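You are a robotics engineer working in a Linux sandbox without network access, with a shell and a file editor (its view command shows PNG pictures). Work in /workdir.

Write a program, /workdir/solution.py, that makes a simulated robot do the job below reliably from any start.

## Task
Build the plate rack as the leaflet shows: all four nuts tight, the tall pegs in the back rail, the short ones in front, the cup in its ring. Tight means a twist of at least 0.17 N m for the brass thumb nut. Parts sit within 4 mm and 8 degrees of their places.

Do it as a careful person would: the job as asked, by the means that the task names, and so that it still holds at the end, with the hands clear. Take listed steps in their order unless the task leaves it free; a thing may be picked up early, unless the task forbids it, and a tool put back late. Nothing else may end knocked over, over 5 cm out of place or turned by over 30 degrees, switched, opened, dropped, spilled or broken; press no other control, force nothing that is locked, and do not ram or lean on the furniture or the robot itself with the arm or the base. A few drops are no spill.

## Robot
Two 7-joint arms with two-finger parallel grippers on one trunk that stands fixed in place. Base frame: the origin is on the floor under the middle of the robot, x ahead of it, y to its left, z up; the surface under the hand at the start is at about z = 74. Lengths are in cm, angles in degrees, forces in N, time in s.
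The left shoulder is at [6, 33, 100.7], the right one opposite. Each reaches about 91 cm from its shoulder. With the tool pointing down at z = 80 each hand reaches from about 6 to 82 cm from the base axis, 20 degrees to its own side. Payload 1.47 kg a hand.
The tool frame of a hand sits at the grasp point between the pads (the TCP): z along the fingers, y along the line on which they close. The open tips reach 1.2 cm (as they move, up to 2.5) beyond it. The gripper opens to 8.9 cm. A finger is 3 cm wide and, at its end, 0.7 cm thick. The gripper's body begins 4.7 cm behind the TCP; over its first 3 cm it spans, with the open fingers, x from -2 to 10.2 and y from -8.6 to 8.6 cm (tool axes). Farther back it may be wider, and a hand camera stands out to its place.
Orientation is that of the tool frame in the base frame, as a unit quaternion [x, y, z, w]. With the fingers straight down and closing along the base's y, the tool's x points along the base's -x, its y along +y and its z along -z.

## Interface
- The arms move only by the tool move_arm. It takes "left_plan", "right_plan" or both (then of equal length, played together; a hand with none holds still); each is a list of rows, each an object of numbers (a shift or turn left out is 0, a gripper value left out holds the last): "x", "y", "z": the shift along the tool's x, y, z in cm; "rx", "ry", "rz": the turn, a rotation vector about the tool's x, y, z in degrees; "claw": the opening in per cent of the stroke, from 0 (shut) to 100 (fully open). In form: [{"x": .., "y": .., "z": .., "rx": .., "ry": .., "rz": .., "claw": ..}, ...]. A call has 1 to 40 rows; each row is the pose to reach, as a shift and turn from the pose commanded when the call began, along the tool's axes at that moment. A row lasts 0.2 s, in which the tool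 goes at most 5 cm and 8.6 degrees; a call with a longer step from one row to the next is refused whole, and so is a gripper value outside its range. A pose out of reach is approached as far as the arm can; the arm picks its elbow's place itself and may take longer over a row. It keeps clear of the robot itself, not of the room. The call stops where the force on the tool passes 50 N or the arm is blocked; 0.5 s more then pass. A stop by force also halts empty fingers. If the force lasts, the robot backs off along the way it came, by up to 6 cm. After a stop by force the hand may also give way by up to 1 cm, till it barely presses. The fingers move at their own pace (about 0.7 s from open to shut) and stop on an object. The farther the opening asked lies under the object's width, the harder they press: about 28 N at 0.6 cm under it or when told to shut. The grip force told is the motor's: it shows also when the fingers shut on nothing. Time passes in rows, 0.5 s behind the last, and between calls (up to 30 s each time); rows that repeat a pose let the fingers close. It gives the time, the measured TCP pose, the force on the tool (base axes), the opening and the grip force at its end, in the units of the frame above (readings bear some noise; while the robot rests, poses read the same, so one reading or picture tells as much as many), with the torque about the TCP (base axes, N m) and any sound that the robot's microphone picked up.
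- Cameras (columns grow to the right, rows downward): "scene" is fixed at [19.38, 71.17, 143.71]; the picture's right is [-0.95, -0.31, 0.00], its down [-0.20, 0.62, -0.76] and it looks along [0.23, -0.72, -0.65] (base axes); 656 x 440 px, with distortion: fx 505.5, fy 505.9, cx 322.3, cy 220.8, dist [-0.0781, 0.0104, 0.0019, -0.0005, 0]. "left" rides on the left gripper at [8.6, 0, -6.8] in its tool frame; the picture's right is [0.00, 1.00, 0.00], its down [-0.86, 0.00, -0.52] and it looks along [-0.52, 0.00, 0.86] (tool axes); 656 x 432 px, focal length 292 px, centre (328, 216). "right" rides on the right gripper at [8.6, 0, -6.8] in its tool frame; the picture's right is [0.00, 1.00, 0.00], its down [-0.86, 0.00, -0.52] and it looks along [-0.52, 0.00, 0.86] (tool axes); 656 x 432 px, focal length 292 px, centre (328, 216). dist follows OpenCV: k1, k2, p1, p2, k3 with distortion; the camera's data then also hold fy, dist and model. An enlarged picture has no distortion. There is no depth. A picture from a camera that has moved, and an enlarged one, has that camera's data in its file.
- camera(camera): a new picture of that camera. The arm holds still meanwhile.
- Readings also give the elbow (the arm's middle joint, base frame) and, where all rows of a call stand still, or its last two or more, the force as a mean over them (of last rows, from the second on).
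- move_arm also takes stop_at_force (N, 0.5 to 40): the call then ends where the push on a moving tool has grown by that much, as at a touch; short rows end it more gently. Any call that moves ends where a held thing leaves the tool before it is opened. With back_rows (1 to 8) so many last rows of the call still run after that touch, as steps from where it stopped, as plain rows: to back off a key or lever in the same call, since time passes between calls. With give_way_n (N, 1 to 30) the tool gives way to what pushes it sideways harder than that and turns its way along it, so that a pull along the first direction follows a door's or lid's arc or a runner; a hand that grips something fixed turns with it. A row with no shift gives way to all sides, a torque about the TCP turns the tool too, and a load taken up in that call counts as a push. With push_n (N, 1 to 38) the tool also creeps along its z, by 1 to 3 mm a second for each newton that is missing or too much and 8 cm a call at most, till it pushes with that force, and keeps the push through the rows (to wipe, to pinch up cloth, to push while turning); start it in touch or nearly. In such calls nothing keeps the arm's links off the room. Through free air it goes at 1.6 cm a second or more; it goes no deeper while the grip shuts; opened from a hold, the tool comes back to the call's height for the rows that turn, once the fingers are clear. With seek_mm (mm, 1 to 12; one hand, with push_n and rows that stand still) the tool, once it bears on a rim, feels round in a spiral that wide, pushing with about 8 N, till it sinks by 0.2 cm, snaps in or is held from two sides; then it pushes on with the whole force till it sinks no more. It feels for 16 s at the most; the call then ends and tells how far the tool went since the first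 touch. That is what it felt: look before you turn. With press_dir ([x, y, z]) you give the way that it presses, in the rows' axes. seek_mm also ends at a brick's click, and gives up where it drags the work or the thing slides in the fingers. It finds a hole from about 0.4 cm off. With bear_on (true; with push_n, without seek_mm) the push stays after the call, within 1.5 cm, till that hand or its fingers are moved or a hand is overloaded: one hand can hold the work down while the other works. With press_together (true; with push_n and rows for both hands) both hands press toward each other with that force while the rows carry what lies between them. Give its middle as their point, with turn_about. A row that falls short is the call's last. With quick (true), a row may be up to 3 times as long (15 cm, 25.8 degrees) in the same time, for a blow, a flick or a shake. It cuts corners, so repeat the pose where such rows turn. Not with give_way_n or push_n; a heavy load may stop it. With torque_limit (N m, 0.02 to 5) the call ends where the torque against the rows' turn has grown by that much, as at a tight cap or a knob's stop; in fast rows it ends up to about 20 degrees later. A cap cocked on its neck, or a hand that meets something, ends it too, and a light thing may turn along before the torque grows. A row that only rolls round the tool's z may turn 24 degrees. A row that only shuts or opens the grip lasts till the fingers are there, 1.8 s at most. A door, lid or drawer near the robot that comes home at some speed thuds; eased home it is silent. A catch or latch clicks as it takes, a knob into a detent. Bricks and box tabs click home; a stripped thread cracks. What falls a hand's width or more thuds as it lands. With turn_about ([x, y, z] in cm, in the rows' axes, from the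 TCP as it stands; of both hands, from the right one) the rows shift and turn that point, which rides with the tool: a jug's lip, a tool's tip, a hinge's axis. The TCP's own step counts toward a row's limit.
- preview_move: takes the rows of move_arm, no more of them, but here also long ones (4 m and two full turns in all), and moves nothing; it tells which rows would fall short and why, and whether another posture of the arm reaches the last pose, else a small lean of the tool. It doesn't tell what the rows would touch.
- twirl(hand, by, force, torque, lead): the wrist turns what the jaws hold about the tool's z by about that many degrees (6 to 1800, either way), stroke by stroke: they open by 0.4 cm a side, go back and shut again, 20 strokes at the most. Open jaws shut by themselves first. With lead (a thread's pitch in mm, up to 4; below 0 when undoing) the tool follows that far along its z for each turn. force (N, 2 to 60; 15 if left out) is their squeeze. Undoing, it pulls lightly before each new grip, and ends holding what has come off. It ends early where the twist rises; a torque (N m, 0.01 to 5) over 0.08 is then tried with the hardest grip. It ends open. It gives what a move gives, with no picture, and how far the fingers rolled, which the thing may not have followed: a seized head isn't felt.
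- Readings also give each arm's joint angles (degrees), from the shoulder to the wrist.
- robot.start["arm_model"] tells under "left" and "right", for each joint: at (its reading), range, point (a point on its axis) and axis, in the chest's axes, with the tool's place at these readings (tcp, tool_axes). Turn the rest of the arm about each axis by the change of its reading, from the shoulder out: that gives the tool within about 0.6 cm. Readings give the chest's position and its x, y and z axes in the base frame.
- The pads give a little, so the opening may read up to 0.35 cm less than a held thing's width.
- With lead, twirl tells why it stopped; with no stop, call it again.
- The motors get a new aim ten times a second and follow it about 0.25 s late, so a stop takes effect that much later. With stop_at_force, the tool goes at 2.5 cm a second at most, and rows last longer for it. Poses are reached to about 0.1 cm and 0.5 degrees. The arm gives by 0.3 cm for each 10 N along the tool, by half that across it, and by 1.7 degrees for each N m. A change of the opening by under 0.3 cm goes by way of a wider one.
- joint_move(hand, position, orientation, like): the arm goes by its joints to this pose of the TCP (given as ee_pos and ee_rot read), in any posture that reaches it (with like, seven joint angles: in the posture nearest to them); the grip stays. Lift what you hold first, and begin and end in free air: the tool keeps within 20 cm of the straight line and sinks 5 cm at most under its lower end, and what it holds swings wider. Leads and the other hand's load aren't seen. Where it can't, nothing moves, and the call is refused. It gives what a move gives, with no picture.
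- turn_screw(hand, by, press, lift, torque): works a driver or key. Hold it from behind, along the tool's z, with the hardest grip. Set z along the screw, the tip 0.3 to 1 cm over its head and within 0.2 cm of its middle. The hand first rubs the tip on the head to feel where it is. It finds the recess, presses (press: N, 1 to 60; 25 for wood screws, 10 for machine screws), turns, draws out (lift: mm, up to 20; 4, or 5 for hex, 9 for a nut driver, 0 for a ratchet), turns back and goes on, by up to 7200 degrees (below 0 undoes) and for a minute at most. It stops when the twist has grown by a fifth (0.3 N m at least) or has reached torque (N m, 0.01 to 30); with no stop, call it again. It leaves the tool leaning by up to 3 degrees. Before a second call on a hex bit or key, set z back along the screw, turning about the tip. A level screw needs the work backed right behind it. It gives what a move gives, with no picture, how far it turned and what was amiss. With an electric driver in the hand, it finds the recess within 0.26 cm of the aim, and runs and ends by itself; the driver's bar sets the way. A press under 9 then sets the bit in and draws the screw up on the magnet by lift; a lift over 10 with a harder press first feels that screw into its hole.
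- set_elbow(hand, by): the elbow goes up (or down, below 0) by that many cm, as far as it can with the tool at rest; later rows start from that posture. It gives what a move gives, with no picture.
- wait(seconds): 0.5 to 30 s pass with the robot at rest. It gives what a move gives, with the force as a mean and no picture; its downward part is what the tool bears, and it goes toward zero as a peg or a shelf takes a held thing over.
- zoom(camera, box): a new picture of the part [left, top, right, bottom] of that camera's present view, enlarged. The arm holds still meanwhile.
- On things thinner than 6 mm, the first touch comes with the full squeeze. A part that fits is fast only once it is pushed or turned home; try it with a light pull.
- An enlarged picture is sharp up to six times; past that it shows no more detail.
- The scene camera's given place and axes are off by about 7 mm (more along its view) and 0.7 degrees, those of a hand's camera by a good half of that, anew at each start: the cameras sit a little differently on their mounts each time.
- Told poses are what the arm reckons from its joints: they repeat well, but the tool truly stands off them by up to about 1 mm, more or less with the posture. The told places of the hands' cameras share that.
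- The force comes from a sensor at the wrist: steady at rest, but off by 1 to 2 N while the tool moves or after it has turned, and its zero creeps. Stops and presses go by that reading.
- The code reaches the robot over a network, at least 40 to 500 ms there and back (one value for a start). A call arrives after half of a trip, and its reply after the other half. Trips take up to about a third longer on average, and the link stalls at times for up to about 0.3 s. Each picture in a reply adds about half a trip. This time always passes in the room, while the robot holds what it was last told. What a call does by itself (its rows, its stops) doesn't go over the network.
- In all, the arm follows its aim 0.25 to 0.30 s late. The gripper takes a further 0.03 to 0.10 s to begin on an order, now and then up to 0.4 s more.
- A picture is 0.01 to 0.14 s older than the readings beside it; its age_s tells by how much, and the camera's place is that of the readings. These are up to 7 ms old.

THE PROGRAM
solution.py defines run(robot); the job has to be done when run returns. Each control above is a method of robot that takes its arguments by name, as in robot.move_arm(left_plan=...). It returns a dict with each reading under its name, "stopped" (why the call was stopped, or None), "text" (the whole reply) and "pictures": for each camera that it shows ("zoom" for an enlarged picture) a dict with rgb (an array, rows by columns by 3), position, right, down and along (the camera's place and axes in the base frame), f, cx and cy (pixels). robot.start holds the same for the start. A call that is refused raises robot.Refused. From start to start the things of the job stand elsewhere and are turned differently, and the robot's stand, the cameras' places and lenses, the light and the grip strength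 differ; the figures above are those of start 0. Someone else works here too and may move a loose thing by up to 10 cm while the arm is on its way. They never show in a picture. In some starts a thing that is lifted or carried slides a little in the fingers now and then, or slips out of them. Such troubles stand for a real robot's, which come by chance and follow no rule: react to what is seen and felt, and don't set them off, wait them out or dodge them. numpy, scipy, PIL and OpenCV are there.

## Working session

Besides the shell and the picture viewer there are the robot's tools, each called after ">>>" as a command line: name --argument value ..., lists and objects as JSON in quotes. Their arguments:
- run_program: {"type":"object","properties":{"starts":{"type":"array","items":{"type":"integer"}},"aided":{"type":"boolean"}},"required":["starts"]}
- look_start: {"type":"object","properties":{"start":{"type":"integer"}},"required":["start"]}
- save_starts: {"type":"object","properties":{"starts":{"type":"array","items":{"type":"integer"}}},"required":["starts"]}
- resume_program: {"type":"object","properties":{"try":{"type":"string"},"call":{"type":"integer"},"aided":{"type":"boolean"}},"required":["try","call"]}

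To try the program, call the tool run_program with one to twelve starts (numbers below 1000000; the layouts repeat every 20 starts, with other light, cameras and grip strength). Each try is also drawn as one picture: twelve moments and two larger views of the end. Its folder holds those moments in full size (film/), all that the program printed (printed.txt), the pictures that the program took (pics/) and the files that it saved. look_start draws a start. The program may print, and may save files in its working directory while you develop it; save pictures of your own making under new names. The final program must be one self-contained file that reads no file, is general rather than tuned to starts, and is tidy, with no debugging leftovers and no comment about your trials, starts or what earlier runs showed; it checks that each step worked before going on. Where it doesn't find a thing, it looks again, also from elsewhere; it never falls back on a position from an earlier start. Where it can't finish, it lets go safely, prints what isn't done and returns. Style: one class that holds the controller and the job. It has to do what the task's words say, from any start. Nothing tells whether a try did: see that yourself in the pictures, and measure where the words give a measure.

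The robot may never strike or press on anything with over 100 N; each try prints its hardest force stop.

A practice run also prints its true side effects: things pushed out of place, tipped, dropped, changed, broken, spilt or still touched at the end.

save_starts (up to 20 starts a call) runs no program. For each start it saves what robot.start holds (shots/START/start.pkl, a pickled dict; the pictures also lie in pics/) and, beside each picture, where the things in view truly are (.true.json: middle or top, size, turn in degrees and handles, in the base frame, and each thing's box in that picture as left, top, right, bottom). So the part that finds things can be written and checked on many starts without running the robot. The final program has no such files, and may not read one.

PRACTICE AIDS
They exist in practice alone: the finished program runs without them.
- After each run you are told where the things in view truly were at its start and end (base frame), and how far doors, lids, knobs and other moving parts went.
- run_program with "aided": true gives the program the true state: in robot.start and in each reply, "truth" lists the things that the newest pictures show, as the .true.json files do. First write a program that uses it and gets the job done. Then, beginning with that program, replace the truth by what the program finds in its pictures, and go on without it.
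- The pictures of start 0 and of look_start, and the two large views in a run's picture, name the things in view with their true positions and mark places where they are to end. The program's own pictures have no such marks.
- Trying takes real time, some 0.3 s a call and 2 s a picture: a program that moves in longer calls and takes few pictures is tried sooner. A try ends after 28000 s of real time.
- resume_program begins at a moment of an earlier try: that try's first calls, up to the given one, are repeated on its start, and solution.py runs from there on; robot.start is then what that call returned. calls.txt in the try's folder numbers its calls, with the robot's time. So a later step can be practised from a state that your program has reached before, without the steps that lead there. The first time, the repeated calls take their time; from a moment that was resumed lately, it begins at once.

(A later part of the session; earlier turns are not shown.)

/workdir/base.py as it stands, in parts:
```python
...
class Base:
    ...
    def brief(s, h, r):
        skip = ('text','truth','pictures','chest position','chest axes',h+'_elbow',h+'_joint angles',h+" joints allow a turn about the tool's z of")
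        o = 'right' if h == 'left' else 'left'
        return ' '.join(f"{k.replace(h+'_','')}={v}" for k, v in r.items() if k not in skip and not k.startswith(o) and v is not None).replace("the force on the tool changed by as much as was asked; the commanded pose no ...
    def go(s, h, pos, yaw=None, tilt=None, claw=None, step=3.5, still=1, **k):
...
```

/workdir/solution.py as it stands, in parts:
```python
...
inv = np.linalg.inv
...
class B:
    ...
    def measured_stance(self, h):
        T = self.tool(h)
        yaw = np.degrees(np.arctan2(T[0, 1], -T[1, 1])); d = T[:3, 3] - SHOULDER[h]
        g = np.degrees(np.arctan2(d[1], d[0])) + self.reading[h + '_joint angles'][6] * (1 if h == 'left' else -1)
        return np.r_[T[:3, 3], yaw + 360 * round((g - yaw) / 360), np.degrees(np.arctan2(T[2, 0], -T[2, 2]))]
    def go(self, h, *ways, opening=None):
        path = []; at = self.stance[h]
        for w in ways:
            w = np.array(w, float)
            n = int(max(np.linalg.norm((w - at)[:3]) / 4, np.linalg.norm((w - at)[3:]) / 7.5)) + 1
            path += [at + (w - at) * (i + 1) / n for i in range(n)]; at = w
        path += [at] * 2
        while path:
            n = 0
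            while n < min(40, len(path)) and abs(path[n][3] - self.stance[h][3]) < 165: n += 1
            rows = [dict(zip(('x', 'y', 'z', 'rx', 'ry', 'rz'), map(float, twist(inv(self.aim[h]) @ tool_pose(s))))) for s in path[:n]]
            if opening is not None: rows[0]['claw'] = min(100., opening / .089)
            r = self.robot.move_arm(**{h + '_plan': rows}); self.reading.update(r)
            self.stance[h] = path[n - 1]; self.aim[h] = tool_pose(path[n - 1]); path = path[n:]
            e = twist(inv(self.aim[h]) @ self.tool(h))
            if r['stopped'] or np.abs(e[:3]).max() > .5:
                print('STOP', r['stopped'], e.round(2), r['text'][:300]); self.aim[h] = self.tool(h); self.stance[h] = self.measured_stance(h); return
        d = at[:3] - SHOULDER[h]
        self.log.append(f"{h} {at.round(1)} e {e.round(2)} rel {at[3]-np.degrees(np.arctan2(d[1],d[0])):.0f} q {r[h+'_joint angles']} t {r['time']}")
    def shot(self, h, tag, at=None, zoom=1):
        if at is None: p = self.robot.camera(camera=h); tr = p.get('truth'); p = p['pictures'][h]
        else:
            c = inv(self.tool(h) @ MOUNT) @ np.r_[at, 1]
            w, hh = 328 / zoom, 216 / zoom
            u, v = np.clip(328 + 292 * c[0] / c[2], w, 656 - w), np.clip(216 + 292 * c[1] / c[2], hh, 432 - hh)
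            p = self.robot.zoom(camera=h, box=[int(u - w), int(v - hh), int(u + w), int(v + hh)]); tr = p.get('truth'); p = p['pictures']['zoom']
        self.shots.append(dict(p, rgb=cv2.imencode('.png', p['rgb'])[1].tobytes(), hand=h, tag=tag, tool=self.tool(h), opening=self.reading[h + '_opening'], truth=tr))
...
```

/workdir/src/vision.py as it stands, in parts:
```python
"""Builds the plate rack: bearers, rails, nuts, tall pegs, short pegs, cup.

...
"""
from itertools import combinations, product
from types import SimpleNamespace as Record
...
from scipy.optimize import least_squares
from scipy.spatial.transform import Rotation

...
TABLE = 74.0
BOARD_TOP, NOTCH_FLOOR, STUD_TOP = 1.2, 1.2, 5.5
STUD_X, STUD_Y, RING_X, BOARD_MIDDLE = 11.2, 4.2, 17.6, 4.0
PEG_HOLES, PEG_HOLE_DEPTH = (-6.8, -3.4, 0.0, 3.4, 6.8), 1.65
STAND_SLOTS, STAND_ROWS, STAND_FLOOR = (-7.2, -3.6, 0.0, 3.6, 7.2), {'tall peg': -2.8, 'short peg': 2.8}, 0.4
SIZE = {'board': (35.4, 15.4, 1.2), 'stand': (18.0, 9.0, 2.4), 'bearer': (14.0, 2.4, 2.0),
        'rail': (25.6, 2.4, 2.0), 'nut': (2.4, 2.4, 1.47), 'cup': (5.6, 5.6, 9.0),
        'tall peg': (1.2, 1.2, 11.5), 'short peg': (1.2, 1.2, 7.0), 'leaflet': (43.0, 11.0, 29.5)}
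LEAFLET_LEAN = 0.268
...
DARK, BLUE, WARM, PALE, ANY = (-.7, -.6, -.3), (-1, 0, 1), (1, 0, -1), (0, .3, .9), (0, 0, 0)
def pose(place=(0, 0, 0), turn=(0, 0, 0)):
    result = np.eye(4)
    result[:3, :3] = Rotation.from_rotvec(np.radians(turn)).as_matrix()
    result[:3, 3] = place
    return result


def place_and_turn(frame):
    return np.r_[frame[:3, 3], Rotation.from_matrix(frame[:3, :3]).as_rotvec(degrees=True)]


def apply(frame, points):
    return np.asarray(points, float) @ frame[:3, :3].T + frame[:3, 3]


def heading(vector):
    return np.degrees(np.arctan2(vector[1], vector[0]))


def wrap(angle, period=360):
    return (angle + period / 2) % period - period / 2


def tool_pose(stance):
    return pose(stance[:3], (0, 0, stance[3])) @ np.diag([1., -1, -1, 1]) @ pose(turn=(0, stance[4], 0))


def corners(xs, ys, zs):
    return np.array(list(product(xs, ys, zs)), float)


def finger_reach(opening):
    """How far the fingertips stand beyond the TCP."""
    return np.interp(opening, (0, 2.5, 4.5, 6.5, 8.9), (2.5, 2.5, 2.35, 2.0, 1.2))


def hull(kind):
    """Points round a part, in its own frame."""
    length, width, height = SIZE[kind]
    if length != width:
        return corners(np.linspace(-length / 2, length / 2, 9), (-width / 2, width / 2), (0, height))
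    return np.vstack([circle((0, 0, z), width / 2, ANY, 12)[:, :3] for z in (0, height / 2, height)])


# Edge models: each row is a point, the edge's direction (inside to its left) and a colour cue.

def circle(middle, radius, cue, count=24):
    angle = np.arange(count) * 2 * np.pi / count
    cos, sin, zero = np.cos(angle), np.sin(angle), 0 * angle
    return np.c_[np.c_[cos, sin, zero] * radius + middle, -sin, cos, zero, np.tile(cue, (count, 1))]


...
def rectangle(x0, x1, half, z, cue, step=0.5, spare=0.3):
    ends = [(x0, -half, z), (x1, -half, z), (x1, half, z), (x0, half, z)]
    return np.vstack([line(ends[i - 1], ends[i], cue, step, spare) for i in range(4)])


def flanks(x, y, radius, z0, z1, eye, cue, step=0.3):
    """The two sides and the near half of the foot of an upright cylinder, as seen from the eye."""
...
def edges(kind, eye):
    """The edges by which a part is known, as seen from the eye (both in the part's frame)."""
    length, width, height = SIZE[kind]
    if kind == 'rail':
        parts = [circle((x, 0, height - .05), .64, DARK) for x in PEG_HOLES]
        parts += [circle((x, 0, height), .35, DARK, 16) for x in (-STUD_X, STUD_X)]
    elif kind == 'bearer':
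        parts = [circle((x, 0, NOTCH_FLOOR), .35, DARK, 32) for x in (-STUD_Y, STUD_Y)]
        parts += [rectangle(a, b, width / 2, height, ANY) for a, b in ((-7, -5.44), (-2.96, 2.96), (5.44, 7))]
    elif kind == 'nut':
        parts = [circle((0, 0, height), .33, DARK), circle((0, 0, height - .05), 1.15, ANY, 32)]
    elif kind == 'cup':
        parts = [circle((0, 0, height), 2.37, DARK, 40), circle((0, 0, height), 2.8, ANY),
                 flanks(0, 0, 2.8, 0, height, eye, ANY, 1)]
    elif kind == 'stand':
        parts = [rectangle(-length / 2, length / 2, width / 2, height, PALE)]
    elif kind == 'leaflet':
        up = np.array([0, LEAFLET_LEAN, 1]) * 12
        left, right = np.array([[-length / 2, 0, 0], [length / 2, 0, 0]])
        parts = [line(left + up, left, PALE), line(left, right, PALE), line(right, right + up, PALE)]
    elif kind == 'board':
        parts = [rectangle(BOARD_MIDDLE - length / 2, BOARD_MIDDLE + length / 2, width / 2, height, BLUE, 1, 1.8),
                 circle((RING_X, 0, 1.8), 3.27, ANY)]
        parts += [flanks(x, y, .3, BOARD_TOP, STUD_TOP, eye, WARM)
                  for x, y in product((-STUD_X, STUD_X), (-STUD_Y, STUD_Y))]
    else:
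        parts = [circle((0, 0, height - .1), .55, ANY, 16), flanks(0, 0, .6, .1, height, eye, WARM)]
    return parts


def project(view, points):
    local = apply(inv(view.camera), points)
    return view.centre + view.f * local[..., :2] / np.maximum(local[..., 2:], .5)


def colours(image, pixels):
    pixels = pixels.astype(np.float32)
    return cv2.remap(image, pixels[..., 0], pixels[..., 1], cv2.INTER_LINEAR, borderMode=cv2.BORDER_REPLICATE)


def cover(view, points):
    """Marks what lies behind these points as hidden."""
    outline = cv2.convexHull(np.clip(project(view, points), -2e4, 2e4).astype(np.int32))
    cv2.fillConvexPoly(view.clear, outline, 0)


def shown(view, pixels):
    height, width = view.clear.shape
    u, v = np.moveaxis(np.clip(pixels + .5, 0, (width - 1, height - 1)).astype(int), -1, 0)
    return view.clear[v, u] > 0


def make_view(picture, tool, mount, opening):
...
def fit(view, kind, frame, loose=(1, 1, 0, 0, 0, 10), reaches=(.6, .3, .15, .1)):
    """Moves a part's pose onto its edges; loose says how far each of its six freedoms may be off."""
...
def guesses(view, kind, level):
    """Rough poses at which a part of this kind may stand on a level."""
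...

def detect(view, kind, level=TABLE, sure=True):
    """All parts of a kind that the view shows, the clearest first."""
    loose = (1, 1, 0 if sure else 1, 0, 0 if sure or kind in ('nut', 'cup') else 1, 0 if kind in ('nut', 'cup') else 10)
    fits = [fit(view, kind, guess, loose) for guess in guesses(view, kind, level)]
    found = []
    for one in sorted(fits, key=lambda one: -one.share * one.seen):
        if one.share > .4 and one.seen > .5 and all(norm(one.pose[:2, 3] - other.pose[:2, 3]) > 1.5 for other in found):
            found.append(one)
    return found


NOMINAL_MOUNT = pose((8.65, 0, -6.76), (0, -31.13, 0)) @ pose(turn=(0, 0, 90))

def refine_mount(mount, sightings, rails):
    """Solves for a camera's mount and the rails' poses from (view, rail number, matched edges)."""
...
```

```bash
cd /workdir && python3 - <<'E'
import pickle,numpy as np
for i in (0,5,12,19):
    s=pickle.load(open(f'shots/{i}/start.pkl','rb'));print(s['chest position'],s['arm_model']['left']['point'][0],s['arm_model']['right']['point'][0])
print([ (round(pickle.load(open(f'shots/{i}/start.pkl','rb'))['left_ee_pos'][0]),round(pickle.load(open(f'shots/{i}/start.pkl','rb'))['right_ee_pos'][0])) for i in range(20)])
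s=open('src/vision.py').read()
s=s.replace("2.37","2.4").replace("flanks(x, y, .3,","flanks(x, y, .28,")
s=s.replace("'leaflet': (43.0, 11.0, 29.5)}","'stud': (0.6, 0.6, STUD_TOP),\n        'leaflet': (43.0, 11.0, 29.5)}")
a=s.index("def hull(kind)");b=s.index("# Edge models")
s=s[:a]+'''@cache
def hull(kind):
    """Points round a part, in its own frame."""
    length, width, height = SIZE[kind]
    if length != width:
        rings = [rectangle(-length / 2, length / 2, width / 2, z, ANY, .8, 0) for z in (0, height)]
    else:
        rings = [circle((0, 0, z), width / 2, ANY, 8 + 4 * int(width)) for z in np.linspace(0, height, int(height) + 2)]
    return np.vstack(rings)[:, :3]


'''+s[b:]
s=s.replace("from itertools","from functools import cache\nfrom itertools")
s=s.replace("""        parts += [circle((x, 0, height), .35, DARK, 16) for x in (-STUD_X, STUD_X)]
""","""        parts += [circle((x, 0, height), .35, DARK, 16) for x in (-STUD_X, STUD_X)]
        parts += [rectangle(-length / 2, length / 2, width / 2, height, ANY, 1)]
""")
a=s.index("def detect(");b=s.index("NOMINAL_MOUNT =")
s=s[:a]+'''def right_colour(view, kind, frame):
    """Whether the top of a supposed part has the tint of its material."""
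    radius, least, most = {'nut': (.75, (.72, .2), (1.1, 1.1)), 'cup': (2.6, (.6, .2), (1, .8)),
                           'stand': (1.5, (.85, .7), (1.2, 1.3))}.get(kind, (1, 0, 9))
    pixels = project(view, apply(frame, circle((0, 0, SIZE[kind][2]), radius, ANY)[:, :3]))
    colour = np.median(colours(view.rgb, pixels[None])[0], axis=0) + 1
    return np.all(colour[1:] / colour[0] > least) and np.all(colour[1:] / colour[0] < most)


def upright_freedom(kind, height=0.):
    """The freedoms of a part that stands on something level."""
    return 1, 1, height, 0, 0, 0 if SIZE[kind][0] == SIZE[kind][1] else 10


def convincing(kind, result, seen=.5):
    return result.seen > seen and result.share > CONVINCING_SHARE[kind]


def detect(view, kind, level=TABLE, height_doubt=0.):
    """Poses of all parts of a kind that the view shows, the clearest first."""
    fits = [fit(view, kind, guess, upright_freedom(kind, height_doubt)) for guess in guesses(view, kind, level)]
    found = []
    for one in sorted(fits, key=lambda one: -one.share * one.seen):
        apart = all(norm(one.pose[:2, 3] - other[:2, 3]) > .9 * SIZE[kind][1] for other in found)
        if apart and convincing(kind, one) and right_colour(view, kind, one.pose):
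            found.append(pose((*one.pose[:2, 3], level), (0, 0, heading(one.pose[:, 0]))))
    return found


CONVINCING_SHARE = {'board': .62, 'stand': .55, 'leaflet': .6, 'bearer': .76, 'rail': .76, 'nut': .78, 'cup': .76,
                    'tall peg': .45, 'short peg': .45}
'''+s[b:]
open('src/vision.py','w').write(s)
E
cat > src/control.py <<'E'


# The arm and the hand.
STROKE = 8.9
NEAREST_WRIST, FARTHEST_WRIST = 15.5, 63.3
BARS, PEGS = ('bearer', 'rail'), ('tall peg', 'short peg')
# How high over its seat a part first meets its studs, its hole or its ring.
ENTRY = {'bearer': 4.3, 'rail': 3.1, 'nut': 1.1, 'tall peg': PEG_HOLE_DEPTH, 'short peg': PEG_HOLE_DEPTH, 'cup': .6}
PLAY = {'bearer': .9, 'rail': .9, 'nut': .9, 'tall peg': .9, 'short peg': .9, 'cup': 1.4}
NUT_PITCH, NUT_TORQUE = .1, .28


@cache
def hand_boxes(opening):
    """Boxes (low corner, high corner) that hold the fingers, the gripper and its camera, in tool axes."""
    tip, half = finger_reach(opening), opening / 2
    knuckle = max(5.5, half + 4.15)
    boxes = [((-2, -knuckle, -11), (2, knuckle, -4.7)), ((-4, -5.2, -30), (4, 5.2, -8.5)),
             ((6.5, -2.1, -10.5), (10.5, 2.1, -5.3)), ((3, -1.5, -15), (8, 1.5, -8))]
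    for side, (thick, z0, z1) in product((-1, 1), ((.8, tip - 1.8, tip), (1.3, tip - 3.8, tip - 1.8),
                                                   (2.4, tip - 5, tip - 3.8), (3.3, -5, tip - 5))):
        y0, y1 = sorted((side * half, side * (half + thick)))
        boxes.append(((-1.5, y0, z0), (1.5, y1, z1)))
    return np.array(boxes)


@cache
def hand_corners(opening):
    return np.vstack([corners(*box.T) for box in hand_boxes(opening)])


def grip_stance(kind, frame, yaw, tilt, off_middle=0.):
    """The stance in which the fingers hold a standing part."""
    sin, cos = np.sin(np.radians(tilt)), np.cos(np.radians(tilt))
    height = max(SIZE[kind][2] - 1, .35 + 2.5 * cos + 1.5 * abs(sin))
    return np.r_[frame[:3, 3] + apply(pose(turn=(0, 0, yaw)), (off_middle, 0, height)), yaw, tilt]


def steps(start, end, stride=4., turn=7.5):
    """Stances from just after start to end, one for each row."""
    way = np.subtract(end, start)
    count = int(max(norm(way[:3]) / stride, norm(way[3:]) / turn)) + 1
    return list(np.linspace(start, end, count + 1)[1:])


def raised(stance, by):
    return stance + np.array([0, 0, by, 0, 0])


def rack_plan():
    """The parts in the leaflet's order, each with its seat in the board's frame."""
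    rail_top = BOARD_TOP + NOTCH_FLOOR + SIZE['rail'][2]
    plan = [('bearer', pose((x, 0, BOARD_TOP), (0, 0, 90))) for x in (STUD_X, -STUD_X)]
    plan += [('rail', pose((0, y, BOARD_TOP + NOTCH_FLOOR))) for y in (STUD_Y, -STUD_Y)]
    plan += [('nut', pose((x, y, rail_top))) for y in (-STUD_Y, STUD_Y) for x in (-STUD_X, STUD_X)]
    plan += [(kind, pose((x, y, rail_top - PEG_HOLE_DEPTH))) for kind, y in zip(PEGS, (STUD_Y, -STUD_Y)) for x in PEG_HOLES]
    plan += [('cup', pose((RING_X, 0, BOARD_TOP)))]
    return [Record(kind=kind, local=local, done=False) for kind, local in plan]


class RackBuilder:
    """Finds the kit's parts with the hand cameras and fits them one by one.

    A step that goes wrong raises LookupError and is tried anew; RuntimeError ends the job.
    """

    def __init__(self, robot):
        self.robot = robot
        self.reading = dict(robot.start)
        self.shoulders = {hand: np.add(robot.start['chest position'], model['point'][0])
                          for hand, model in robot.start['arm_model'].items() if hand in ('left', 'right')}
        self.mounts = {}
        self.hand = 'right'
        self.aim = self.stance = None
        self.take_bearings()
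        self.board = self.leaflet = self.stand = None
        self.loose = {kind: [] for kind in ENTRY}
        self.filled_slots = {kind: list(STAND_SLOTS) for kind in PEGS}
        self.seats = rack_plan()
        self.held = None

    # Readings and moves

    def call(self, control, **arguments):
        reply = getattr(self.robot, control)(**arguments)
        self.reading.update(reply)
        return reply

    def read(self, name):
        return self.reading[f'{self.hand}_{name}']

    def tool(self):
        return pose(self.read('ee_pos'), Rotation.from_quat(self.read('ee_rot')).as_rotvec(degrees=True))

    def bearing(self, place, hand=None):
        return heading(place[:3] - self.shoulders[hand or self.hand])

    def wrist_roll(self):
        """The last joint's angle, counted the same way round as the yaw."""
        return self.read('joint angles')[6] * (1 if self.hand == 'left' else -1)

    def take_bearings(self):
        """Takes the measured pose as the commanded one."""
        self.aim = tool = self.tool()
        rough_yaw = self.bearing(tool[:, 3]) + self.wrist_roll()
        yaw = rough_yaw + wrap(heading((-tool[1, 1], tool[0, 1])) - rough_yaw)
        self.stance = np.r_[tool[:3, 3], yaw, heading((-tool[2, 2], tool[2, 0]))]

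    def play(self, stances, openings=(), **options):
        """Moves through stances, one a row, and keeps track of the commanded pose; tells why it stopped."""
        while stances:
            count = 1
            while count < min(40, len(stances)) and abs(stances[count][3] - self.stance[3]) < 172:
                count += 1
            rows = []
            for stance in stances[:count]:
                aim = self.aim.copy() if np.allclose(stance[3:], self.stance[3:]) else tool_pose(stance)
                aim[:3, 3] = stance[:3]
                rows.append(dict(zip(('x', 'y', 'z', 'rx', 'ry', 'rz'), place_and_turn(inv(self.aim) @ aim).tolist())))
            for row, opening in zip(rows, openings):
                row['claw'] = min(100., 100 * float(opening) / STROKE)
            stopped = self.call('move_arm', **{f'{self.hand}_plan': rows}, **options)['stopped']
            if stopped and "row's line" in stopped and np.allclose(stances[count - 1][3:], self.stance[3:]):
                way = stances[count - 1][:3] - self.stance[:3]
                self.stance[:3] += way * (way @ (self.tool()[:3, 3] - self.stance[:3])) / (way @ way + 1e-9)
                self.aim[:3, 3] = self.stance[:3]
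            elif stopped:
                self.take_bearings()
            if stopped:
                return stopped
            self.aim, self.stance = aim, stances[count - 1].copy()
            stances, openings = stances[count:], openings[count:]
        return None

    def glide(self, stances, opening=None):
        """Moves through free air and makes sure that the hand got there with what it holds."""
        stopped = self.play(stances + stances[-1:] * 2, () if opening is None else (opening,))
        self.check_hold()
        if stopped:
            raise LookupError(f'the arm was held up on its way ({stopped})')
        error = place_and_turn(inv(self.aim) @ self.tool())
        if norm(error[:3]) > .25 or norm(error[3:]) > .9:
            self.take_bearings()
        else:
            self.aim = self.aim @ pose(.4 * error[:3], .2 * error[3:])
            self.stance[:3] = self.aim[:3, 3]
        return norm(error[:3]) < 1 and norm(error[3:]) < 3

    def lower(self, by, force=6, stride=.25, gentle=0.):
        """Goes straight down, the first stretch of it gently, until something pushes back."""
        middle, end = raised(self.stance, -gentle), raised(self.stance, -by)
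        return self.play(steps(self.stance, middle, .08) + steps(middle, end, stride) + [end], stop_at_force=force)

    def set_opening(self, opening):
        self.play([self.stance] * 2, (opening,))

    def check_hold(self):
        if self.held and self.read('opening') < SIZE[self.held.kind][1] - .55:
            kind, self.held = self.held.kind, None
            raise LookupError(f'the {kind} slipped out of the fingers')

    def part_pose(self):
        return self.tool() @ self.held.grip

    # What stands where, and how to get round it

    def things(self):
        """(kind, pose) of all that is known to stand on the table, the board aside."""
        found = [(kind, frame) for kind, frames in self.loose.items() for frame in frames]
        if self.board is not None:
            found += [(seat.kind, self.board @ seat.local) for seat in self.seats if seat.done]
            found += [('stud', self.board @ pose((x, y, 0))) for x in (-STUD_X, STUD_X) for y in (-STUD_Y, STUD_Y)]
        if self.stand is not None:
            found += [('stand', self.stand)]
            found += [(kind, self.slot_pose(kind, slot)) for kind in PEGS for slot in self.filled_slots[kind]]
        return found

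    def slot_pose(self, kind, slot):
        return self.stand @ pose((slot, STAND_ROWS[kind], STAND_FLOOR))

    def others(self, kind=None, frame=None):
        return [(other, at) for other, at in self.things() if other != kind or norm(at[:2, 3] - frame[:2, 3]) > 1]

    def obstacles(self, kind=None, frame=None):
        """Points on all known things but the given one."""
        return np.vstack([apply(at, hull(other)) for other, at in self.others(kind, frame)] + [np.zeros((1, 3))])

    def room_behind(self, stance, opening):
        """How far the hand stays off the leaflet and the wall, which is no nearer than the leaflet's stand is deep."""
        points = apply(tool_pose(stance), hand_corners(opening))
        if self.held:
            points = np.vstack([points, apply(tool_pose(stance) @ self.held.grip, hull(self.held.kind))])
        if self.leaflet is None:
            return (self.board[0, 3] + 14 if self.board is not None else 55) - points[:, 0].max()
        width, depth, height = SIZE['leaflet']
        x, y, z = apply(inv(self.leaflet), points).T
        beside = np.maximum(abs(x) - width / 2 - .5, 0) + np.maximum(z - height - .5, 0)
        return min((LEAFLET_LEAN * z - y + 2 * beside).min(), self.leaflet[0, 3] + depth - points[:, 0].max())

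    def stretch(self, stance, hand=None):
        """The distance from the shoulder to the wrist."""
        tool = tool_pose(stance)
        way = apply(tool, (0, 0, -24.7)) - self.shoulders[hand or self.hand]
        along = way @ tool[:3, 2]
        return np.hypot(along, norm(way - along * tool[:3, 2]) - 7.6)

    def strain(self, stance, opening, obstacles, hand=None):
        """What speaks against a stance: reach, wrist roll and nearness to other things."""
        stretch, roll = self.stretch(stance, hand), abs(stance[3] - self.bearing(stance, hand))
        near = obstacles[norm(obstacles - stance[:3], axis=1) < 17]
        local, boxes = apply(inv(tool_pose(stance)), near)[:, None], hand_boxes(opening)
        outside = np.maximum(boxes[:, 0] - local, local - boxes[:, 1])
        gap = (norm(np.maximum(outside, 0), axis=2) + np.minimum(outside.max(axis=2), 0)).min(initial=9)
        behind = self.room_behind(stance, opening)
        excess = np.maximum([stretch - 53, stretch - 61.5, 24 - stretch, 17 - stretch, roll - 90, roll - 135,
                             1.5 - gap, .3 - gap, 2.5 - behind, .8 - behind], 0)
        return np.sum((excess / (6, .2, 5, .5, 25, 3, .8, .08, 1.2, .08)) ** 2)

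    def unwound(self, stance, hand=None):
        """The same stance, with the yaw that the wrist can roll to."""
        bearing = self.bearing(stance, hand)
        return np.r_[stance[:3], bearing + wrap(stance[3] - bearing), stance[4]]

    def within_reach(self, stance, opening, margin):
        """The stance, shifted on its level as far as the arm's length and the wall demand."""
        stance = stance.copy()
        stance[0] -= max(0, margin - self.room_behind(stance, opening))
        outward = stance[:2] - self.shoulders[self.hand][:2]
        for _ in range(3):
            stretch = self.stretch(stance)
            stance[:2] += outward / norm(outward) * (np.clip(stretch, NEAREST_WRIST, FARTHEST_WRIST) - stretch)
        return stance

    def travel_height(self, start, end, opening):
        """The TCP's height at which the hand and its load pass over everything between two stances."""
        obstacles, height = self.obstacles(), 0
        load = hand_corners(opening)
        if self.held:
            load = np.vstack([load, apply(self.held.grip, hull(self.held.kind))[::3]])
        tree = cKDTree(obstacles[:, :2])
        for stance in steps(start, end, 2., 12.):
            points = apply(tool_pose(stance), load)
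            for point, near in zip(points, tree.query_ball_point(points[:, :2], 3.5)):
                top = obstacles[near, 2].max(initial=TABLE + STUD_TOP)
                height = max(height, top + 1.8 + stance[2] - point[2])
        return height

    def travel(self, goal, opening=None):
        """Goes up, across and down to a stance."""
        width = round(max(self.read('opening'), opening or 0), 1)
        for _ in range(2):
            start = self.stance.copy()
            height = self.travel_height(start, goal, width) if norm((goal - start)[[0, 1, 3, 4]]) > 1.5 else 0
            up, over = raised(start, max(0, height - start[2])), raised(goal, max(0, height - goal[2]))
            path = steps(start, up, 2.5) + steps(up, over, 3.5) + steps(over, goal, 2.5)
            ends = [(end[:3], self.room_behind(end, width)) for end in (start, goal)]
            stances = [start]
            for stance in path:
                margin = min([2.5] + [room + .3 * max(0, norm(stance[:3] - end) - 4) for end, room in ends])
                stances += steps(stances[-1], self.within_reach(stance, width, margin), 4.6, 8.)
            arrived = self.glide(stances[1:], opening)
            if not arrived or abs(self.wrist_roll() - self.stance[3] + self.bearing(self.stance)) > 25:
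                if self.stretch(self.stance) > 30:
                    self.call('set_elbow', hand=self.hand, by=25)
                    self.check_hold()
            if arrived:
                return
            self.take_bearings()
        raise LookupError('the arm did not get to where it was sent')

    def park(self):
        side = np.sign(self.shoulders[self.hand][1])
        self.travel(raised(self.stance, max(0, 104 - self.stance[2])))
        self.travel(np.array([32, 60 * side, 106, 46 * side, 0]))

    def use(self, hand):
        """Makes this the working hand; the other one goes out of its way."""
        if hand != self.hand:
            self.park()
            self.hand = hand
            self.take_bearings()

    # Looking

    def look(self, points=None):
        """A view from the working hand, enlarged round the given points."""
        mount = self.mounts.get(self.hand, NOMINAL_MOUNT)
        whole = self.robot.start['pictures'][self.hand]
        size = np.array(whole['rgb'].shape[1::-1])
        half = size / 2
        if points is not None:
            pixels = np.clip(project(make_view(whole, self.tool(), mount, 0), points), 0, size)
            half = size / 2 * np.clip(((np.ptp(pixels, axis=0) + 24) / size).max(), 1 / 6, 1)
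            middle = np.clip((pixels.min(axis=0) + pixels.max(axis=0)) / 2, half, size - half)
        if half[0] > .45 * size[0]:
            picture = self.robot.camera(camera=self.hand)['pictures'][self.hand]
        else:
            box = np.r_[middle - half, middle + half].round().astype(int).tolist()
            picture = self.robot.zoom(camera=self.hand, box=box)['pictures']['zoom']
        return make_view(picture, self.tool(), mount, self.read('opening'))

    def unhidden(self, view, kind, frame):
        """The view without what the held part and other things hide of this part."""
        view = Record(**{**vars(view), 'clear': view.clear.copy()})
        top, eye = frame[2, 3] + SIZE[kind][2], view.camera[:2, 3]
        things = self.others(kind, frame) + ([(self.held.kind, view.tool @ self.held.grip)] if self.held else [])
        for other, at in things:
            higher = at[2, 3] + SIZE[other][2] - top
            nearer = norm(at[:2, 3] - eye) < norm(frame[:2, 3] - eye)
            if (higher > .3 or kind in PEGS and other in PEGS and nearer) and (kind, other) != ('board', 'stud'):
                cover(view, apply(at, hull(other) * (1 + .4 / np.array(SIZE[other])) - (0, 0, .2)))
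        return view

    def view_from_above(self, place, distance, yaw=None):
        """Takes the camera to where it looks down on a place, with the given yaw if that comes easily."""
        obstacles, choices = self.obstacles(), []
        for roll, tilt in product(range(-120, 121, 20), (0, 15, 30, 45)):
            stance = np.r_[0, 0, 0, self.bearing(place) + roll, tilt]
            stance[:3] = place[:3] - apply(tool_pose(stance) @ NOMINAL_MOUNT, (0, -.2 * distance, distance))
            wish = abs(stance[3] - self.stance[3]) / 150 if yaw is None else abs(wrap(stance[3] - yaw)) / 25
            choices.append((self.strain(stance, STROKE, obstacles) + wish + ((tilt - 20) / 30) ** 2, stance))
        self.travel(min(choices, key=lambda choice: choice[0])[1], None if self.held else STROKE)
        return self.look()

    def take_stock(self, view, kinds):
        """Brings the known loose parts up to date with a view; tells which were seen."""
        seen = []
        for kind in kinds:
            found = detect(view, kind) or detect(view, kind, TABLE + BOARD_TOP)
            fitted = [(self.board @ seat.local)[:2, 3] for seat in self.seats if seat.done and seat.kind == kind]
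            found = [frame for frame in found if all(norm(frame[:2, 3] - place) > 2 for place in fitted)]
            hidden = [frame for frame in self.loose[kind]
                      if not shown(view, project(view, apply(frame, hull(kind)))).all()
                      and all(norm(frame[:2, 3] - other[:2, 3]) > 2 for other in found)]
            self.loose[kind] = found + hidden
            seen += found
            log('stock', kind, [place_and_turn(f)[[0, 1, 2, 5]] for f in found], len(hidden))  #D
        return seen

    def search(self, name, finds, first=()):
        """Looks at the given places, then all over the table, until finds(view) gives something."""
        origin = apply(self.board, (BOARD_MIDDLE, 0, 0)) if self.board is not None else np.array([48, 12, TABLE])
        around = [origin + (x, y, 0) for x, y in ((-13, 0), (0, 0), (-13, 25), (4, 27), (-13, -22), (3, -27), (-13, -38))]
        around.sort(key=lambda place: norm(place - (first[0] if len(first) else origin)))
        for distance, turn in ((30 if self.mounts else 38, None), (25 if self.mounts else 38, -70)):
            for place in list(first) + around:
                found = finds(self.view_from_above(place, distance, turn and self.bearing(place) + turn))
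                if len(found):
                    return found
        raise RuntimeError(f'no {name} is to be seen')

    def find_board(self):
        known = [] if self.board is None else [apply(self.board, (BOARD_MIDDLE, 0, 0))]
        self.board = self.search('board', lambda view: self.boards_in(view), known)[0]

    def boards_in(self, view):
        """Poses of the board in a view, reckoning with what has been fitted onto it."""
        before, results = self.board, []
        for self.board in guesses(view, 'board', TABLE):
            freedom = upright_freedom('board', 0 if self.hand in self.mounts else 1)
            results.append(fit(self.unhidden(view, 'board', self.board), 'board', self.board, freedom))
        self.board = before
        results.sort(key=lambda result: -result.share)
        return [pose((*result.pose[:2, 3], TABLE), (0, 0, heading(result.pose[:, 0])))
                for result in results if convincing('board', result, .3)]

    def find_stand(self):
        """Finds the pegs' stand, and which of its rows holds the tall ones."""
        def stands_in(view):
            found = detect(view, 'stand')[:1]
            found += [frame @ pose(turn=(0, 0, 180)) for frame in found]
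            if self.stand is not None:
                return sorted(found, key=lambda frame: -frame[:, 0] @ self.stand[:, 0])
            return sorted(found, key=lambda frame: -sum(
                fit(view, kind, frame @ pose((slot, STAND_ROWS[kind], STAND_FLOOR)), (.1, .1, 0, 0, 0, 0), (.2,)).share
                for kind in PEGS for slot in STAND_SLOTS))

        likely = apply(self.board, (BOARD_MIDDLE + 28, 0, 0)) if self.stand is None else self.stand[:3, 3]
        self.stand = self.search('peg stand', stands_in, [likely])[0]
        log('stand', place_and_turn(self.stand))  #D

    def calibrate(self, rails):
        """Finds how the working hand's camera truly sits, from the rails' holes seen from several sides."""
        middle = np.mean([rail[:3, 3] for rail in rails], axis=0) + (0, 0, SIZE['rail'][2])
        rolls = (-90, 0, 90) if self.wrist_roll() < 0 else (90, 0, -90)
        views = [self.view_from_above(middle, distance, self.bearing(middle) + roll)
                 for roll, distance in zip(rolls, (21, 32, 21))]
        mount = NOMINAL_MOUNT
        for freedom in ((1, 1, 1, 0, 1, 3), (1, 1, 0, 0, 0, 3)):
            sightings = []
            for view, (number, rail) in product(views, enumerate(rails)):
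                view.camera = view.tool @ mount
                result = fit(self.unhidden(view, 'rail', rail), 'rail', rail, freedom, (1, .6, .3, .15, .1))
                if convincing('rail', result, .25):
                    sightings.append((view, number, result.match))
            if len({id(view) for view, _, _ in sightings}) < len(views):
                raise LookupError('the rails were not seen well enough to check the camera by')
            mount, rails, scatter = refine_mount(mount, sightings, rails)
            log('mount', self.hand, place_and_turn(inv(NOMINAL_MOUNT) @ mount), scatter, len(sightings))  #D
        if scatter > .08:
            raise LookupError('the views of the rails do not agree')
        self.mounts[self.hand] = mount

    def survey(self):
        """Finds the board, the leaflet and the loose parts, and checks the left camera."""
        self.use('left')
        self.board = (self.boards_in(self.look()) or [None])[0]
        self.find_board()
        for calibrated in (False, True):
            middle = apply(self.board, (BOARD_MIDDLE, 0, 0))
            view = self.view_from_above(middle - (3, -4, 0), 39, 0)
            self.board = (self.boards_in(view) or [self.board])[0]
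            self.leaflet = (detect(view, 'leaflet') or
                            self.search('leaflet', lambda view: detect(view, 'leaflet'), [middle + (5, 0, 0)]))[0]
            log('board', place_and_turn(self.board), 'leaflet', place_and_turn(self.leaflet))  #D
            if not calibrated:
                self.loose['cup'] = detect(view, 'cup', TABLE, 1)
                self.calibrate(detect(view, 'rail', TABLE, 1) or
                               self.search('rail', lambda view: detect(view, 'rail', TABLE, 1)))
        self.take_stock(view, ('bearer', 'rail', 'nut', 'cup'))
        self.take_stock(self.view_from_above(middle + (-6, 26, 0), 33, 75), ('bearer', 'rail', 'cup'))

    def seat_in(self, view, seat):
        """The pose of a seat, measured in a view."""
        board = fit(self.unhidden(view, 'board', self.board), 'board', self.board, upright_freedom('board', .05))
        if not convincing('board', board, .1):
            return None
        self.board = pose((*board.pose[:2, 3], TABLE), (0, 0, heading(board.pose[:, 0])))
        if seat.kind in BARS or seat.kind == 'cup':
            return board.pose @ seat.local
        local = pose((0, seat.local[1, 3], BOARD_TOP + NOTCH_FLOOR))
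        rail = fit(self.unhidden(view, 'rail', self.board @ local), 'rail', board.pose @ local, (.3, .3, .05, 0, 0, .5))
        return rail.pose @ inv(local) @ seat.local if convincing('rail', rail, .1) else None

    def measure_grip(self):
        """Finds how the held part sits between the fingers."""
        kind, grip = self.held.kind, self.held.grip
        view = self.look(apply(self.part_pose(), np.vstack([hull(kind) + (0, 0, z) for z in (-.7, 0)])))
        freedom = (.3, .1, .1, .3 if kind in PEGS else 0, 1, .3 if kind in BARS else 0)
        best = fit(view, kind, view.tool @ grip, freedom, (.4, .2, .1, .06))
        if best.share < .8:
            for x, z, pitch in product((0, -.7, .7), (0, .7, 1.4), (0, -5, 5, -11, 11, -18, 18)):
                trial = fit(view, kind, view.tool @ pose((x, 0, z), (0, pitch, 0)) @ grip,
                            np.multiply(freedom, (3, 1, 8, 1, 5, 1)), (.6, .4, .2, .1, .06))
                if trial.share * trial.seen > best.share * best.seen + .05:
                    best = trial
        log('grip', kind, 'change', place_and_turn(inv(view.tool @ grip) @ best.pose), best.share, best.seen)  #D
        if not convincing(kind, best, .3):
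            raise LookupError(f'the {kind} does not sit in the fingers as it should')
        self.held.grip = inv(view.tool) @ best.pose

    # Picking and placing

    def choose_grip(self, kind, frame, target, hands):
        """The hand and the stances with which a part is best taken from frame to target."""
        opening = SIZE[kind][1] + PLAY[kind]
        obstacles, choices = self.obstacles(kind, frame), []
        shifts = (0, -2, 2, -4.5) if kind in BARS else (0,)
        for hand, tilt, shift in product(hands, range(0, 49, 8), shifts):
            cost, stances = (tilt / 18) ** 2 + abs(shift) / 2 + (hand != self.hand) + (hand not in self.mounts), []
            for at in (frame, target):
                options = []
                for turn in (0, 180) if kind in BARS else range(0, 360, 15):
                    stance = self.unwound(grip_stance(kind, at, heading(at[:, 0]) + turn, tilt, shift), hand)
                    wish = abs(stance[3] - stances[0][3]) / 200 + abs(wrap(turn, 180)) / 60 if stances else 0
                    options.append((self.strain(stance, opening, obstacles, hand) * (1.5 if stances else 1) + wish, stance))
                strain, stance = min(options, key=lambda option: option[0])
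                cost, stances = cost + strain, stances + [stance]
            choices.append(Record(cost=cost, hand=hand, pick=stances[0], place=stances[1], shift=shift))
        return min(choices, key=lambda choice: choice.cost)

    def next_part(self, kind):
        """The pose of the part of this kind that is to be taken next."""
        if kind in PEGS:
            if self.stand is None:
                self.find_stand()
            frames = [self.slot_pose(kind, slot) for slot in self.filled_slots[kind]]
            if not frames:
                raise RuntimeError(f'no {kind} is left in the stand')
        else:
            frames = self.loose[kind] or self.search(kind, lambda view: self.take_stock(view, [kind]))
        return min(frames, key=lambda frame: norm(frame[:2, 3] - self.shoulders['left'][:2]))

    def look_closely(self, kind, frame):
        """The pose of a part that is about to be picked, seen from right above it."""
        if kind in PEGS:
            view = self.look(apply(self.stand, hull('stand') * 1.1))
            stand = fit(self.unhidden(view, 'stand', self.stand), 'stand', self.stand, upright_freedom('stand'))
            if convincing('stand', stand, .25):
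                frame, self.stand = stand.pose @ inv(self.stand) @ frame, stand.pose
                return frame
            self.find_stand()
        else:
            view = self.look(apply(frame, hull(kind) * (1 + 4 / np.array(SIZE[kind]))))
            result = fit(self.unhidden(view, kind, frame), kind, frame, upright_freedom(kind))
            self.loose[kind] = [other for other in self.loose[kind] if other is not frame]
            if convincing(kind, result, .4):
                return result.pose
            self.search(kind, lambda view: self.take_stock(view, [kind]), [frame[:3, 3]])
        raise LookupError(f'the {kind} was not where it had been seen')

    def pick(self, kind, target):
        """Takes up a part in such a way that it can be set down at target."""
        frame = self.next_part(kind)
        plan = self.choose_grip(kind, frame, target, self.shoulders if kind in PEGS else ['left'])
        log('plan', kind, plan.hand, plan.cost, plan.pick, plan.place, plan.shift)  #D
        self.use(plan.hand)
        if self.hand not in self.mounts:
            self.calibrate([self.board @ seat.local for seat in self.seats if seat.kind == 'rail'])
        width, opening = SIZE[kind][1], SIZE[kind][1] + PLAY[kind]
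        self.travel(raised(plan.pick, 6.5), opening)
        seen = self.look_closely(kind, frame)
        turn = wrap(heading(seen[:, 0]) - heading(frame[:, 0])) if kind in BARS else 0
        stance = grip_stance(kind, seen, plan.pick[3] + turn, plan.pick[4], plan.shift)
        depth = .5 + seen[2, 3] + SIZE[kind][2] - apply(tool_pose(stance), hand_corners(opening))[:, 2].min()
        self.glide(steps(self.stance, raised(stance, depth), 1.5))
        if self.lower(depth, 7, .4) and self.stance[2] > stance[2] + .4:
            raise LookupError(f'the fingers met something on their way down to the {kind}')
        self.set_opening(0)
        if kind in PEGS:
            self.filled_slots[kind].remove(min(self.filled_slots[kind], key=lambda slot: norm(self.slot_pose(kind, slot) - seen)))
        if abs(self.read('opening') - width) > .45:
            self.set_opening(opening)
            raise LookupError(f'the fingers did not get hold of the {kind}')
        upright = pose(seen[:3, 3], (0, 0, stance[3]))
        grip = inv(self.tool()) @ upright
        self.held = Record(kind=kind, source=upright, pick=stance, place=plan.place,
                           grip=pose((grip[0, 3], 0, grip[2, 3])) @ inv(tool_pose((0, 0, 0, 0, stance[4]))))

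    def carrying_stance(self, target, yaw):
        """The stance that stands the held part upright on target."""
        grip = self.held.grip
        stance = np.r_[0, 0, 0, yaw, heading((-grip[2, 2], grip[0, 2]))]
        if self.held.kind in BARS:
            stance[3] += wrap(heading(target[:, 0]) - heading((tool_pose(stance) @ grip)[:, 0]), 180)
        stance[:3] = target[:3, 3] - (tool_pose(stance) @ grip)[:3, 3]
        return stance

    def bring(self, target, height):
        """Holds the part exactly over target."""
        goal = raised(self.carrying_stance(target, self.stance[3]), height)
        if abs(goal[3] - self.stance[3]) < .1 and abs(goal[4] - self.stance[4]) < .7:
            goal[3:] = self.stance[3:]
        over = raised(goal, max(0, self.stance[2] - goal[2]))
        self.glide(steps(self.stance, over, 1.5, 4.) + steps(over, goal, 1.))
        for _ in range(3):
            part = self.part_pose()
            error = target[:3, 3] + (0, 0, height) - part[:3, 3]
            turn = wrap(heading(target[:, 0]) - heading(part[:, 0]), 180) if self.held.kind == 'rail' else 0
            log('bring', error, turn)  #D
            if norm(error[:2]) < .05 and abs(error[2]) < .15 and abs(turn) < .22:
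                return
            self.play([self.stance + np.r_[.8 * error, .8 * turn * (abs(turn) > .22), 0]] * 2)

    def over_seat(self, seat):
        """Carries the part to where the camera sees both it and its seat; gives the seat's pose."""
        kind = seat.kind
        for _ in range(3):
            target = self.board @ seat.local
            stance = self.carrying_stance(target, self.held.place[3])
            back = apply(inv(self.board), stance[:3] + tool_pose((0, 0, 0, stance[3], 0))[:3, 0]) - apply(inv(self.board), stance[:3])
            x, y = seat.local[:2, 3]
            spot = {'bearer': (.7 * x, 0), 'rail': (5 * back[0], 0), 'cup': (x + 7 * back[0], 7 * back[1]),
                    'nut': (x + 2.5 * back[0], y + 2.5 * back[1])}.get(kind, (np.clip(x, -5, 5) + 3 * back[0], 2 * back[1]))
            stance[:3] += apply(self.board, (*spot, STUD_TOP + 2.2)) - target[:3, 3]
            stance[2] = max(stance[2], self.travel_height(stance, stance, SIZE[kind][1]) if kind == 'cup' else 0)
            self.travel(stance)
            self.measure_grip()
            target = self.seat_in(self.look(), seat)
            if target is not None:
                return target
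            self.find_board()
        raise LookupError(f'the place for the {kind} is not to be seen')

    def gap(self, target):
        """How far the held part stands over its seat."""
        self.check_hold()
        return self.part_pose()[2, 3] - target[2, 3]

    def feel_for_seat(self, force):
        self.play([self.stance] * 3, push_n=force, seek_mm=3, press_dir=(-self.aim[2, :3]).tolist())
        self.take_bearings()

    def let_go(self):
        kind, self.held = self.held.kind, None
        self.set_opening(SIZE[kind][1] + PLAY[kind])

    def insert(self, seat):
        """Sets the held part onto its studs, or into its hole or ring."""
        kind, entry = seat.kind, ENTRY[seat.kind]
        home = .8 if kind == 'nut' else .25
        for _ in range(4):
            target = self.over_seat(seat)
            self.bring(target, entry + .3)
            self.lower(entry + .45, 6, .2, .6)
            log('gap', kind, self.gap(target), (self.part_pose() - target)[:2, 3])  #D
            if self.gap(target) > home:
                self.feel_for_seat(8)
                log('gap after seek', kind, self.gap(target), (self.part_pose() - target)[:2, 3])  #D
            if self.gap(target) < home:
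                self.measure_grip()
                log('gap seen', kind, self.gap(target), (self.part_pose() - target)[:2, 3])  #D
                if self.gap(target) < home + .2:
                    return target
            self.play(steps(self.stance, raised(self.stance, entry + 1 - self.gap(target)), .6))
        raise LookupError(f'the {kind} did not go into its place')

    def turning_range(self):
        """The widest span of yaw through which the hand may roll where it stands."""
        obstacles, free = self.obstacles(), []
        obstacles = obstacles[obstacles[:, 2] > self.stance[2]]
        for yaw in self.stance[3] - self.wrist_roll() + np.arange(-160, 161, 5):
            stance = np.r_[self.stance[:3], yaw, 0]
            points = apply(tool_pose(stance), hand_corners(3.3))
            crowded = len(obstacles) and cKDTree(obstacles).query(points)[0].min() < 2
            if self.room_behind(stance, 3.3) > 1.2 and not crowded:
                free.append(yaw)
        spans = np.split(free, np.nonzero(np.diff(free) > 6)[0] + 1)
        span = min(spans, key=lambda span: abs(span - self.stance[3]).min(initial=999))
        if len(span) < 10:
            raise RuntimeError('there is no room to turn the nut')
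        return span[0], span[-1]

    def screw_down(self):
        """Runs the held nut down its stud and tightens it."""
        axis, opening = self.part_pose()[:3, 3], SIZE['nut'][1] + PLAY['nut']
        low, high = self.turning_range()
        self.let_go()
        floor = TABLE + BOARD_TOP + NOTCH_FLOOR + SIZE['rail'][2] + 2.85
        height, turned = max(floor, axis[2] + 2.85), 0
        log('screw', low, high, axis, height)  #D
        while turned < 12 * 360:
            start = np.r_[axis[:2], height, min(high, low + 170), 0]
            centred = np.r_[start[:3], self.stance[3], 0]
            self.play(steps(self.stance, centred, 1., 4.) + steps(centred, start, 4., 22.) + [start])
            self.play([self.stance], (0,))
            height = max(floor, height - NUT_PITCH * (start[3] - low) / 360)
            stopped = self.play(steps(start, np.r_[axis[:2], height, low, 0], 4., 22.), torque_limit=.12)
            turned += start[3] - self.stance[3]
            self.play([self.stance], (opening,))
            if stopped:
                break
        log('turned', turned)  #D
        middle = np.r_[self.stance[:3], low + 55, 0]
        self.glide(steps(self.stance, middle))
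        reply = self.call('twirl', hand=self.hand, by=40, lead=10 * NUT_PITCH, torque=NUT_TORQUE)
        self.take_bearings()
        self.set_opening(opening)

    def check_seated(self, seat, target):
        """Makes sure by a look that the part just let go sits in its place."""
        kind = seat.kind
        view = self.look(apply(target, hull(kind) * (1 + 2 / np.array(SIZE[kind]))))
        result = fit(self.unhidden(view, kind, target), kind, target, (.3, .3, .3, 0, 1 if kind in BARS else 0, 1))
        log('seated', kind, place_and_turn(inv(target) @ result.pose), result.share, result.seen)  #D

    def fit_part(self, seat):
        if not self.held:
            self.pick(seat.kind, self.board @ seat.local)
        target = self.insert(seat)
        if seat.kind == 'nut':
            self.screw_down()
        else:
            self.let_go()
        self.glide(steps(self.stance, raised(self.stance, 4.5), 1.5))
        self.check_seated(seat, target)
        seat.done = True

    def persist(self, step, *arguments):
        for _ in range(5):
            try:
                return step(*arguments)
            except LookupError as trouble:
                if type(trouble) is not LookupError: raise  #D
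                print(f'Trying again: {trouble}.')
                log('TROUBLE', trouble)  #D
        raise RuntimeError('a step went wrong time and again')

    def build(self):
        try:
            if not self.mounts:  #D
                self.persist(self.survey)
            for seat in self.seats:
                if seat.done: continue  #D
                self.checkpoint()  #D
                self.persist(self.fit_part, seat)
        except (RuntimeError, self.robot.Refused) as trouble:
            print(f'Stopped: {trouble}. Not done:', ', '.join(seat.kind for seat in self.seats if not seat.done))
        self.park()
E
cat > src/dev.py <<'E'


import pickle, base64, traceback, zlib
np.set_printoptions(linewidth=250, suppress=True, precision=2)
LOG, VIEWS, STATES, FITS = [], [], {}, []
def log(*a):
    LOG.append(' '.join(f'{x:.3f}' if isinstance(x, float) else str(x) for x in a).replace('array', ''))
class Spy:
    def __init__(s, r): s.r = r; s.start = r.start; s.Refused = r.Refused; s.n = 0
    def __getattr__(s, name):
        def f(**k):
            r = getattr(s.r, name)(**k); s.n += 1; h = s.b.hand
            if name in ('camera', 'zoom'):
                p = list(r['pictures'].values())[0]; b = s.b
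                VIEWS.append(dict(p, rgb=cv2.imencode('.png', p['rgb'])[1].tobytes(), tool=b.tool(), opening=b.read('opening'), hand=h, truth=r.get('truth'),
                                  tag=traceback.extract_stack()[-3].name, state=b.state()))
                log(f'#{s.n} V{len(VIEWS)-1}', VIEWS[-1]['tag'], round(p['f'] / 292, 1))
            else:
                rows = k.get(h + '_plan', [])
                T = pose(r[h + '_ee_pos'], Rotation.from_quat(r[h + '_ee_rot']).as_rotvec(degrees=True))
                ang = np.array([heading((-T[1, 1], T[0, 1])), heading((-T[2, 2], T[2, 0])), np.degrees(T[2, 1])])
                log(f'#{s.n} t{r["time"]}', h[0], name.replace('move_arm', 'mv'), len(rows) or '', {a: v for a, v in k.items() if 'plan' not in a and a not in ('hand', 'press_dir')} or '',
                    np.array(r[h + '_ee_pos']), ang.round(1), 'F', np.array(r[h + '_ft_force']), 'M', np.array(r[h + '_moment']), 'o', r[h + '_opening'],
                    'J7', r[h + '_joint angles'][6], 'ez', round(r[h + '_elbow'][2]), (r['stopped'] or '').replace("; the commanded pose now lies on the row's line, as far along as the tool got", ' LINE').replace('the force on the tool changed by as much as was asked', 'FORCE').replace('; the commanded pose is now the measured one', ' MEAS').replace(' (left hand)', '').replace(' (right hand)', ''),
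                    {a: v for a, v in r.items() if any(w in a for w in ('sound', 'rolled', 'strokes', 'touch', 'heard'))} or '')
            return r
        return f
class Dev(RackBuilder):
    def state(self):
        return pickle.dumps({k: v for k, v in vars(self).items() if k not in ('robot', 'reading')})
    def checkpoint(self):
        n = sum(s.done for s in self.seats)
        STATES[n] = (self.robot.n, self.state(), {k: v for k, v in self.reading.items() if k not in ('pictures', 'truth', 'text')})
        log('==== SEAT', n, 'call', self.robot.n)
        if n >= STOP_AT: raise RuntimeError('dev stop')
def run(robot):
    spy = Spy(robot)
    if RESUME:
        n, state, reading = pickle.loads(zlib.decompress(base64.b64decode(RESUME)))
        blank = dict(rgb=np.zeros((432, 656, 3), np.uint8), f=292., cx=328., cy=216.)
        spy.start = {**reading, 'pictures': {'left': blank, 'right': blank}}; spy.n = n
    b = spy.b = Dev(spy)
    if RESUME: vars(b).update(pickle.loads(state))
    try:
        EXPERIMENT(b) if 'EXPERIMENT' in globals() else b.build()
    except Exception:
        print(traceback.format_exc()[-900:]); log(traceback.format_exc())
    finally:
        open('log.txt', 'w').write('\n'.join(LOG) + '\n'); pickle.dump(STATES, open('states.pkl', 'wb'))
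        for i in range(0, len(VIEWS), 20): pickle.dump(VIEWS[i:i + 20], open(f'views{i:03}.pkl', 'wb'))
E
cat > mk.py <<'E'
"""mk.py [stop=N] [resume=RUN:SEAT] [exp=file]"""
import sys,pickle,base64,zlib,glob
o=dict(a.split('=') for a in sys.argv[1:])
s=open('src/vision.py').read()+open('src/control.py').read()+open('src/dev.py').read()
r=None
if 'resume' in o:
    run,n=o['resume'].split(':'); d=glob.glob(f'runs/{run}*')[0]; st=pickle.load(open(d+'/states.pkl','rb'))[int(n)]
    r=base64.b64encode(zlib.compress(pickle.dumps(st))); print('resume',d,'call',st[0])
s+=f"\nRESUME = {r!r}\nSTOP_AT = {o.get('stop',99)}\n"
if 'exp' in o: s+=open(o['exp']).read()
open('solution.py','w').write(s)
E
python3 mk.py && python3 -m pyflakes solution.py 2>/dev/null; sed -i 's/^from scipy.spatial.transform/from scipy.spatial import cKDTree\nfrom scipy.spatial.transform/' src/vision.py; python3 mk.py stop=5 && python3 -c "import solution"; python3 --version
```

```text
[0.0, 0.02, 100.71] [6.0, 33.0, 0.0] [6.0, -33.0, 0.0]
[-0.01, -0.01, 100.7] [6.0, 33.0, 0.0] [6.0, -33.0, 0.0]
[0.01, -0.0, 100.69] [6.0, 33.0, 0.0] [6.0, -33.0, 0.0]
[0.02, -0.02, 100.71] [6.0, 33.0, 0.0] [6.0, -33.0, 0.0]
[(44, 47), (38, 46), (37, 63), (41, 47), (45, 43), (43, 44), (43, 42), (45, 44), (40, 38), (36, 42), (39, 41), (55, 44), (49, 43), (44, 45), (40, 46), (45, 43), (40, 44), (41, 44), (46, 37), (43, 59)]
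Python 3.13.15
```

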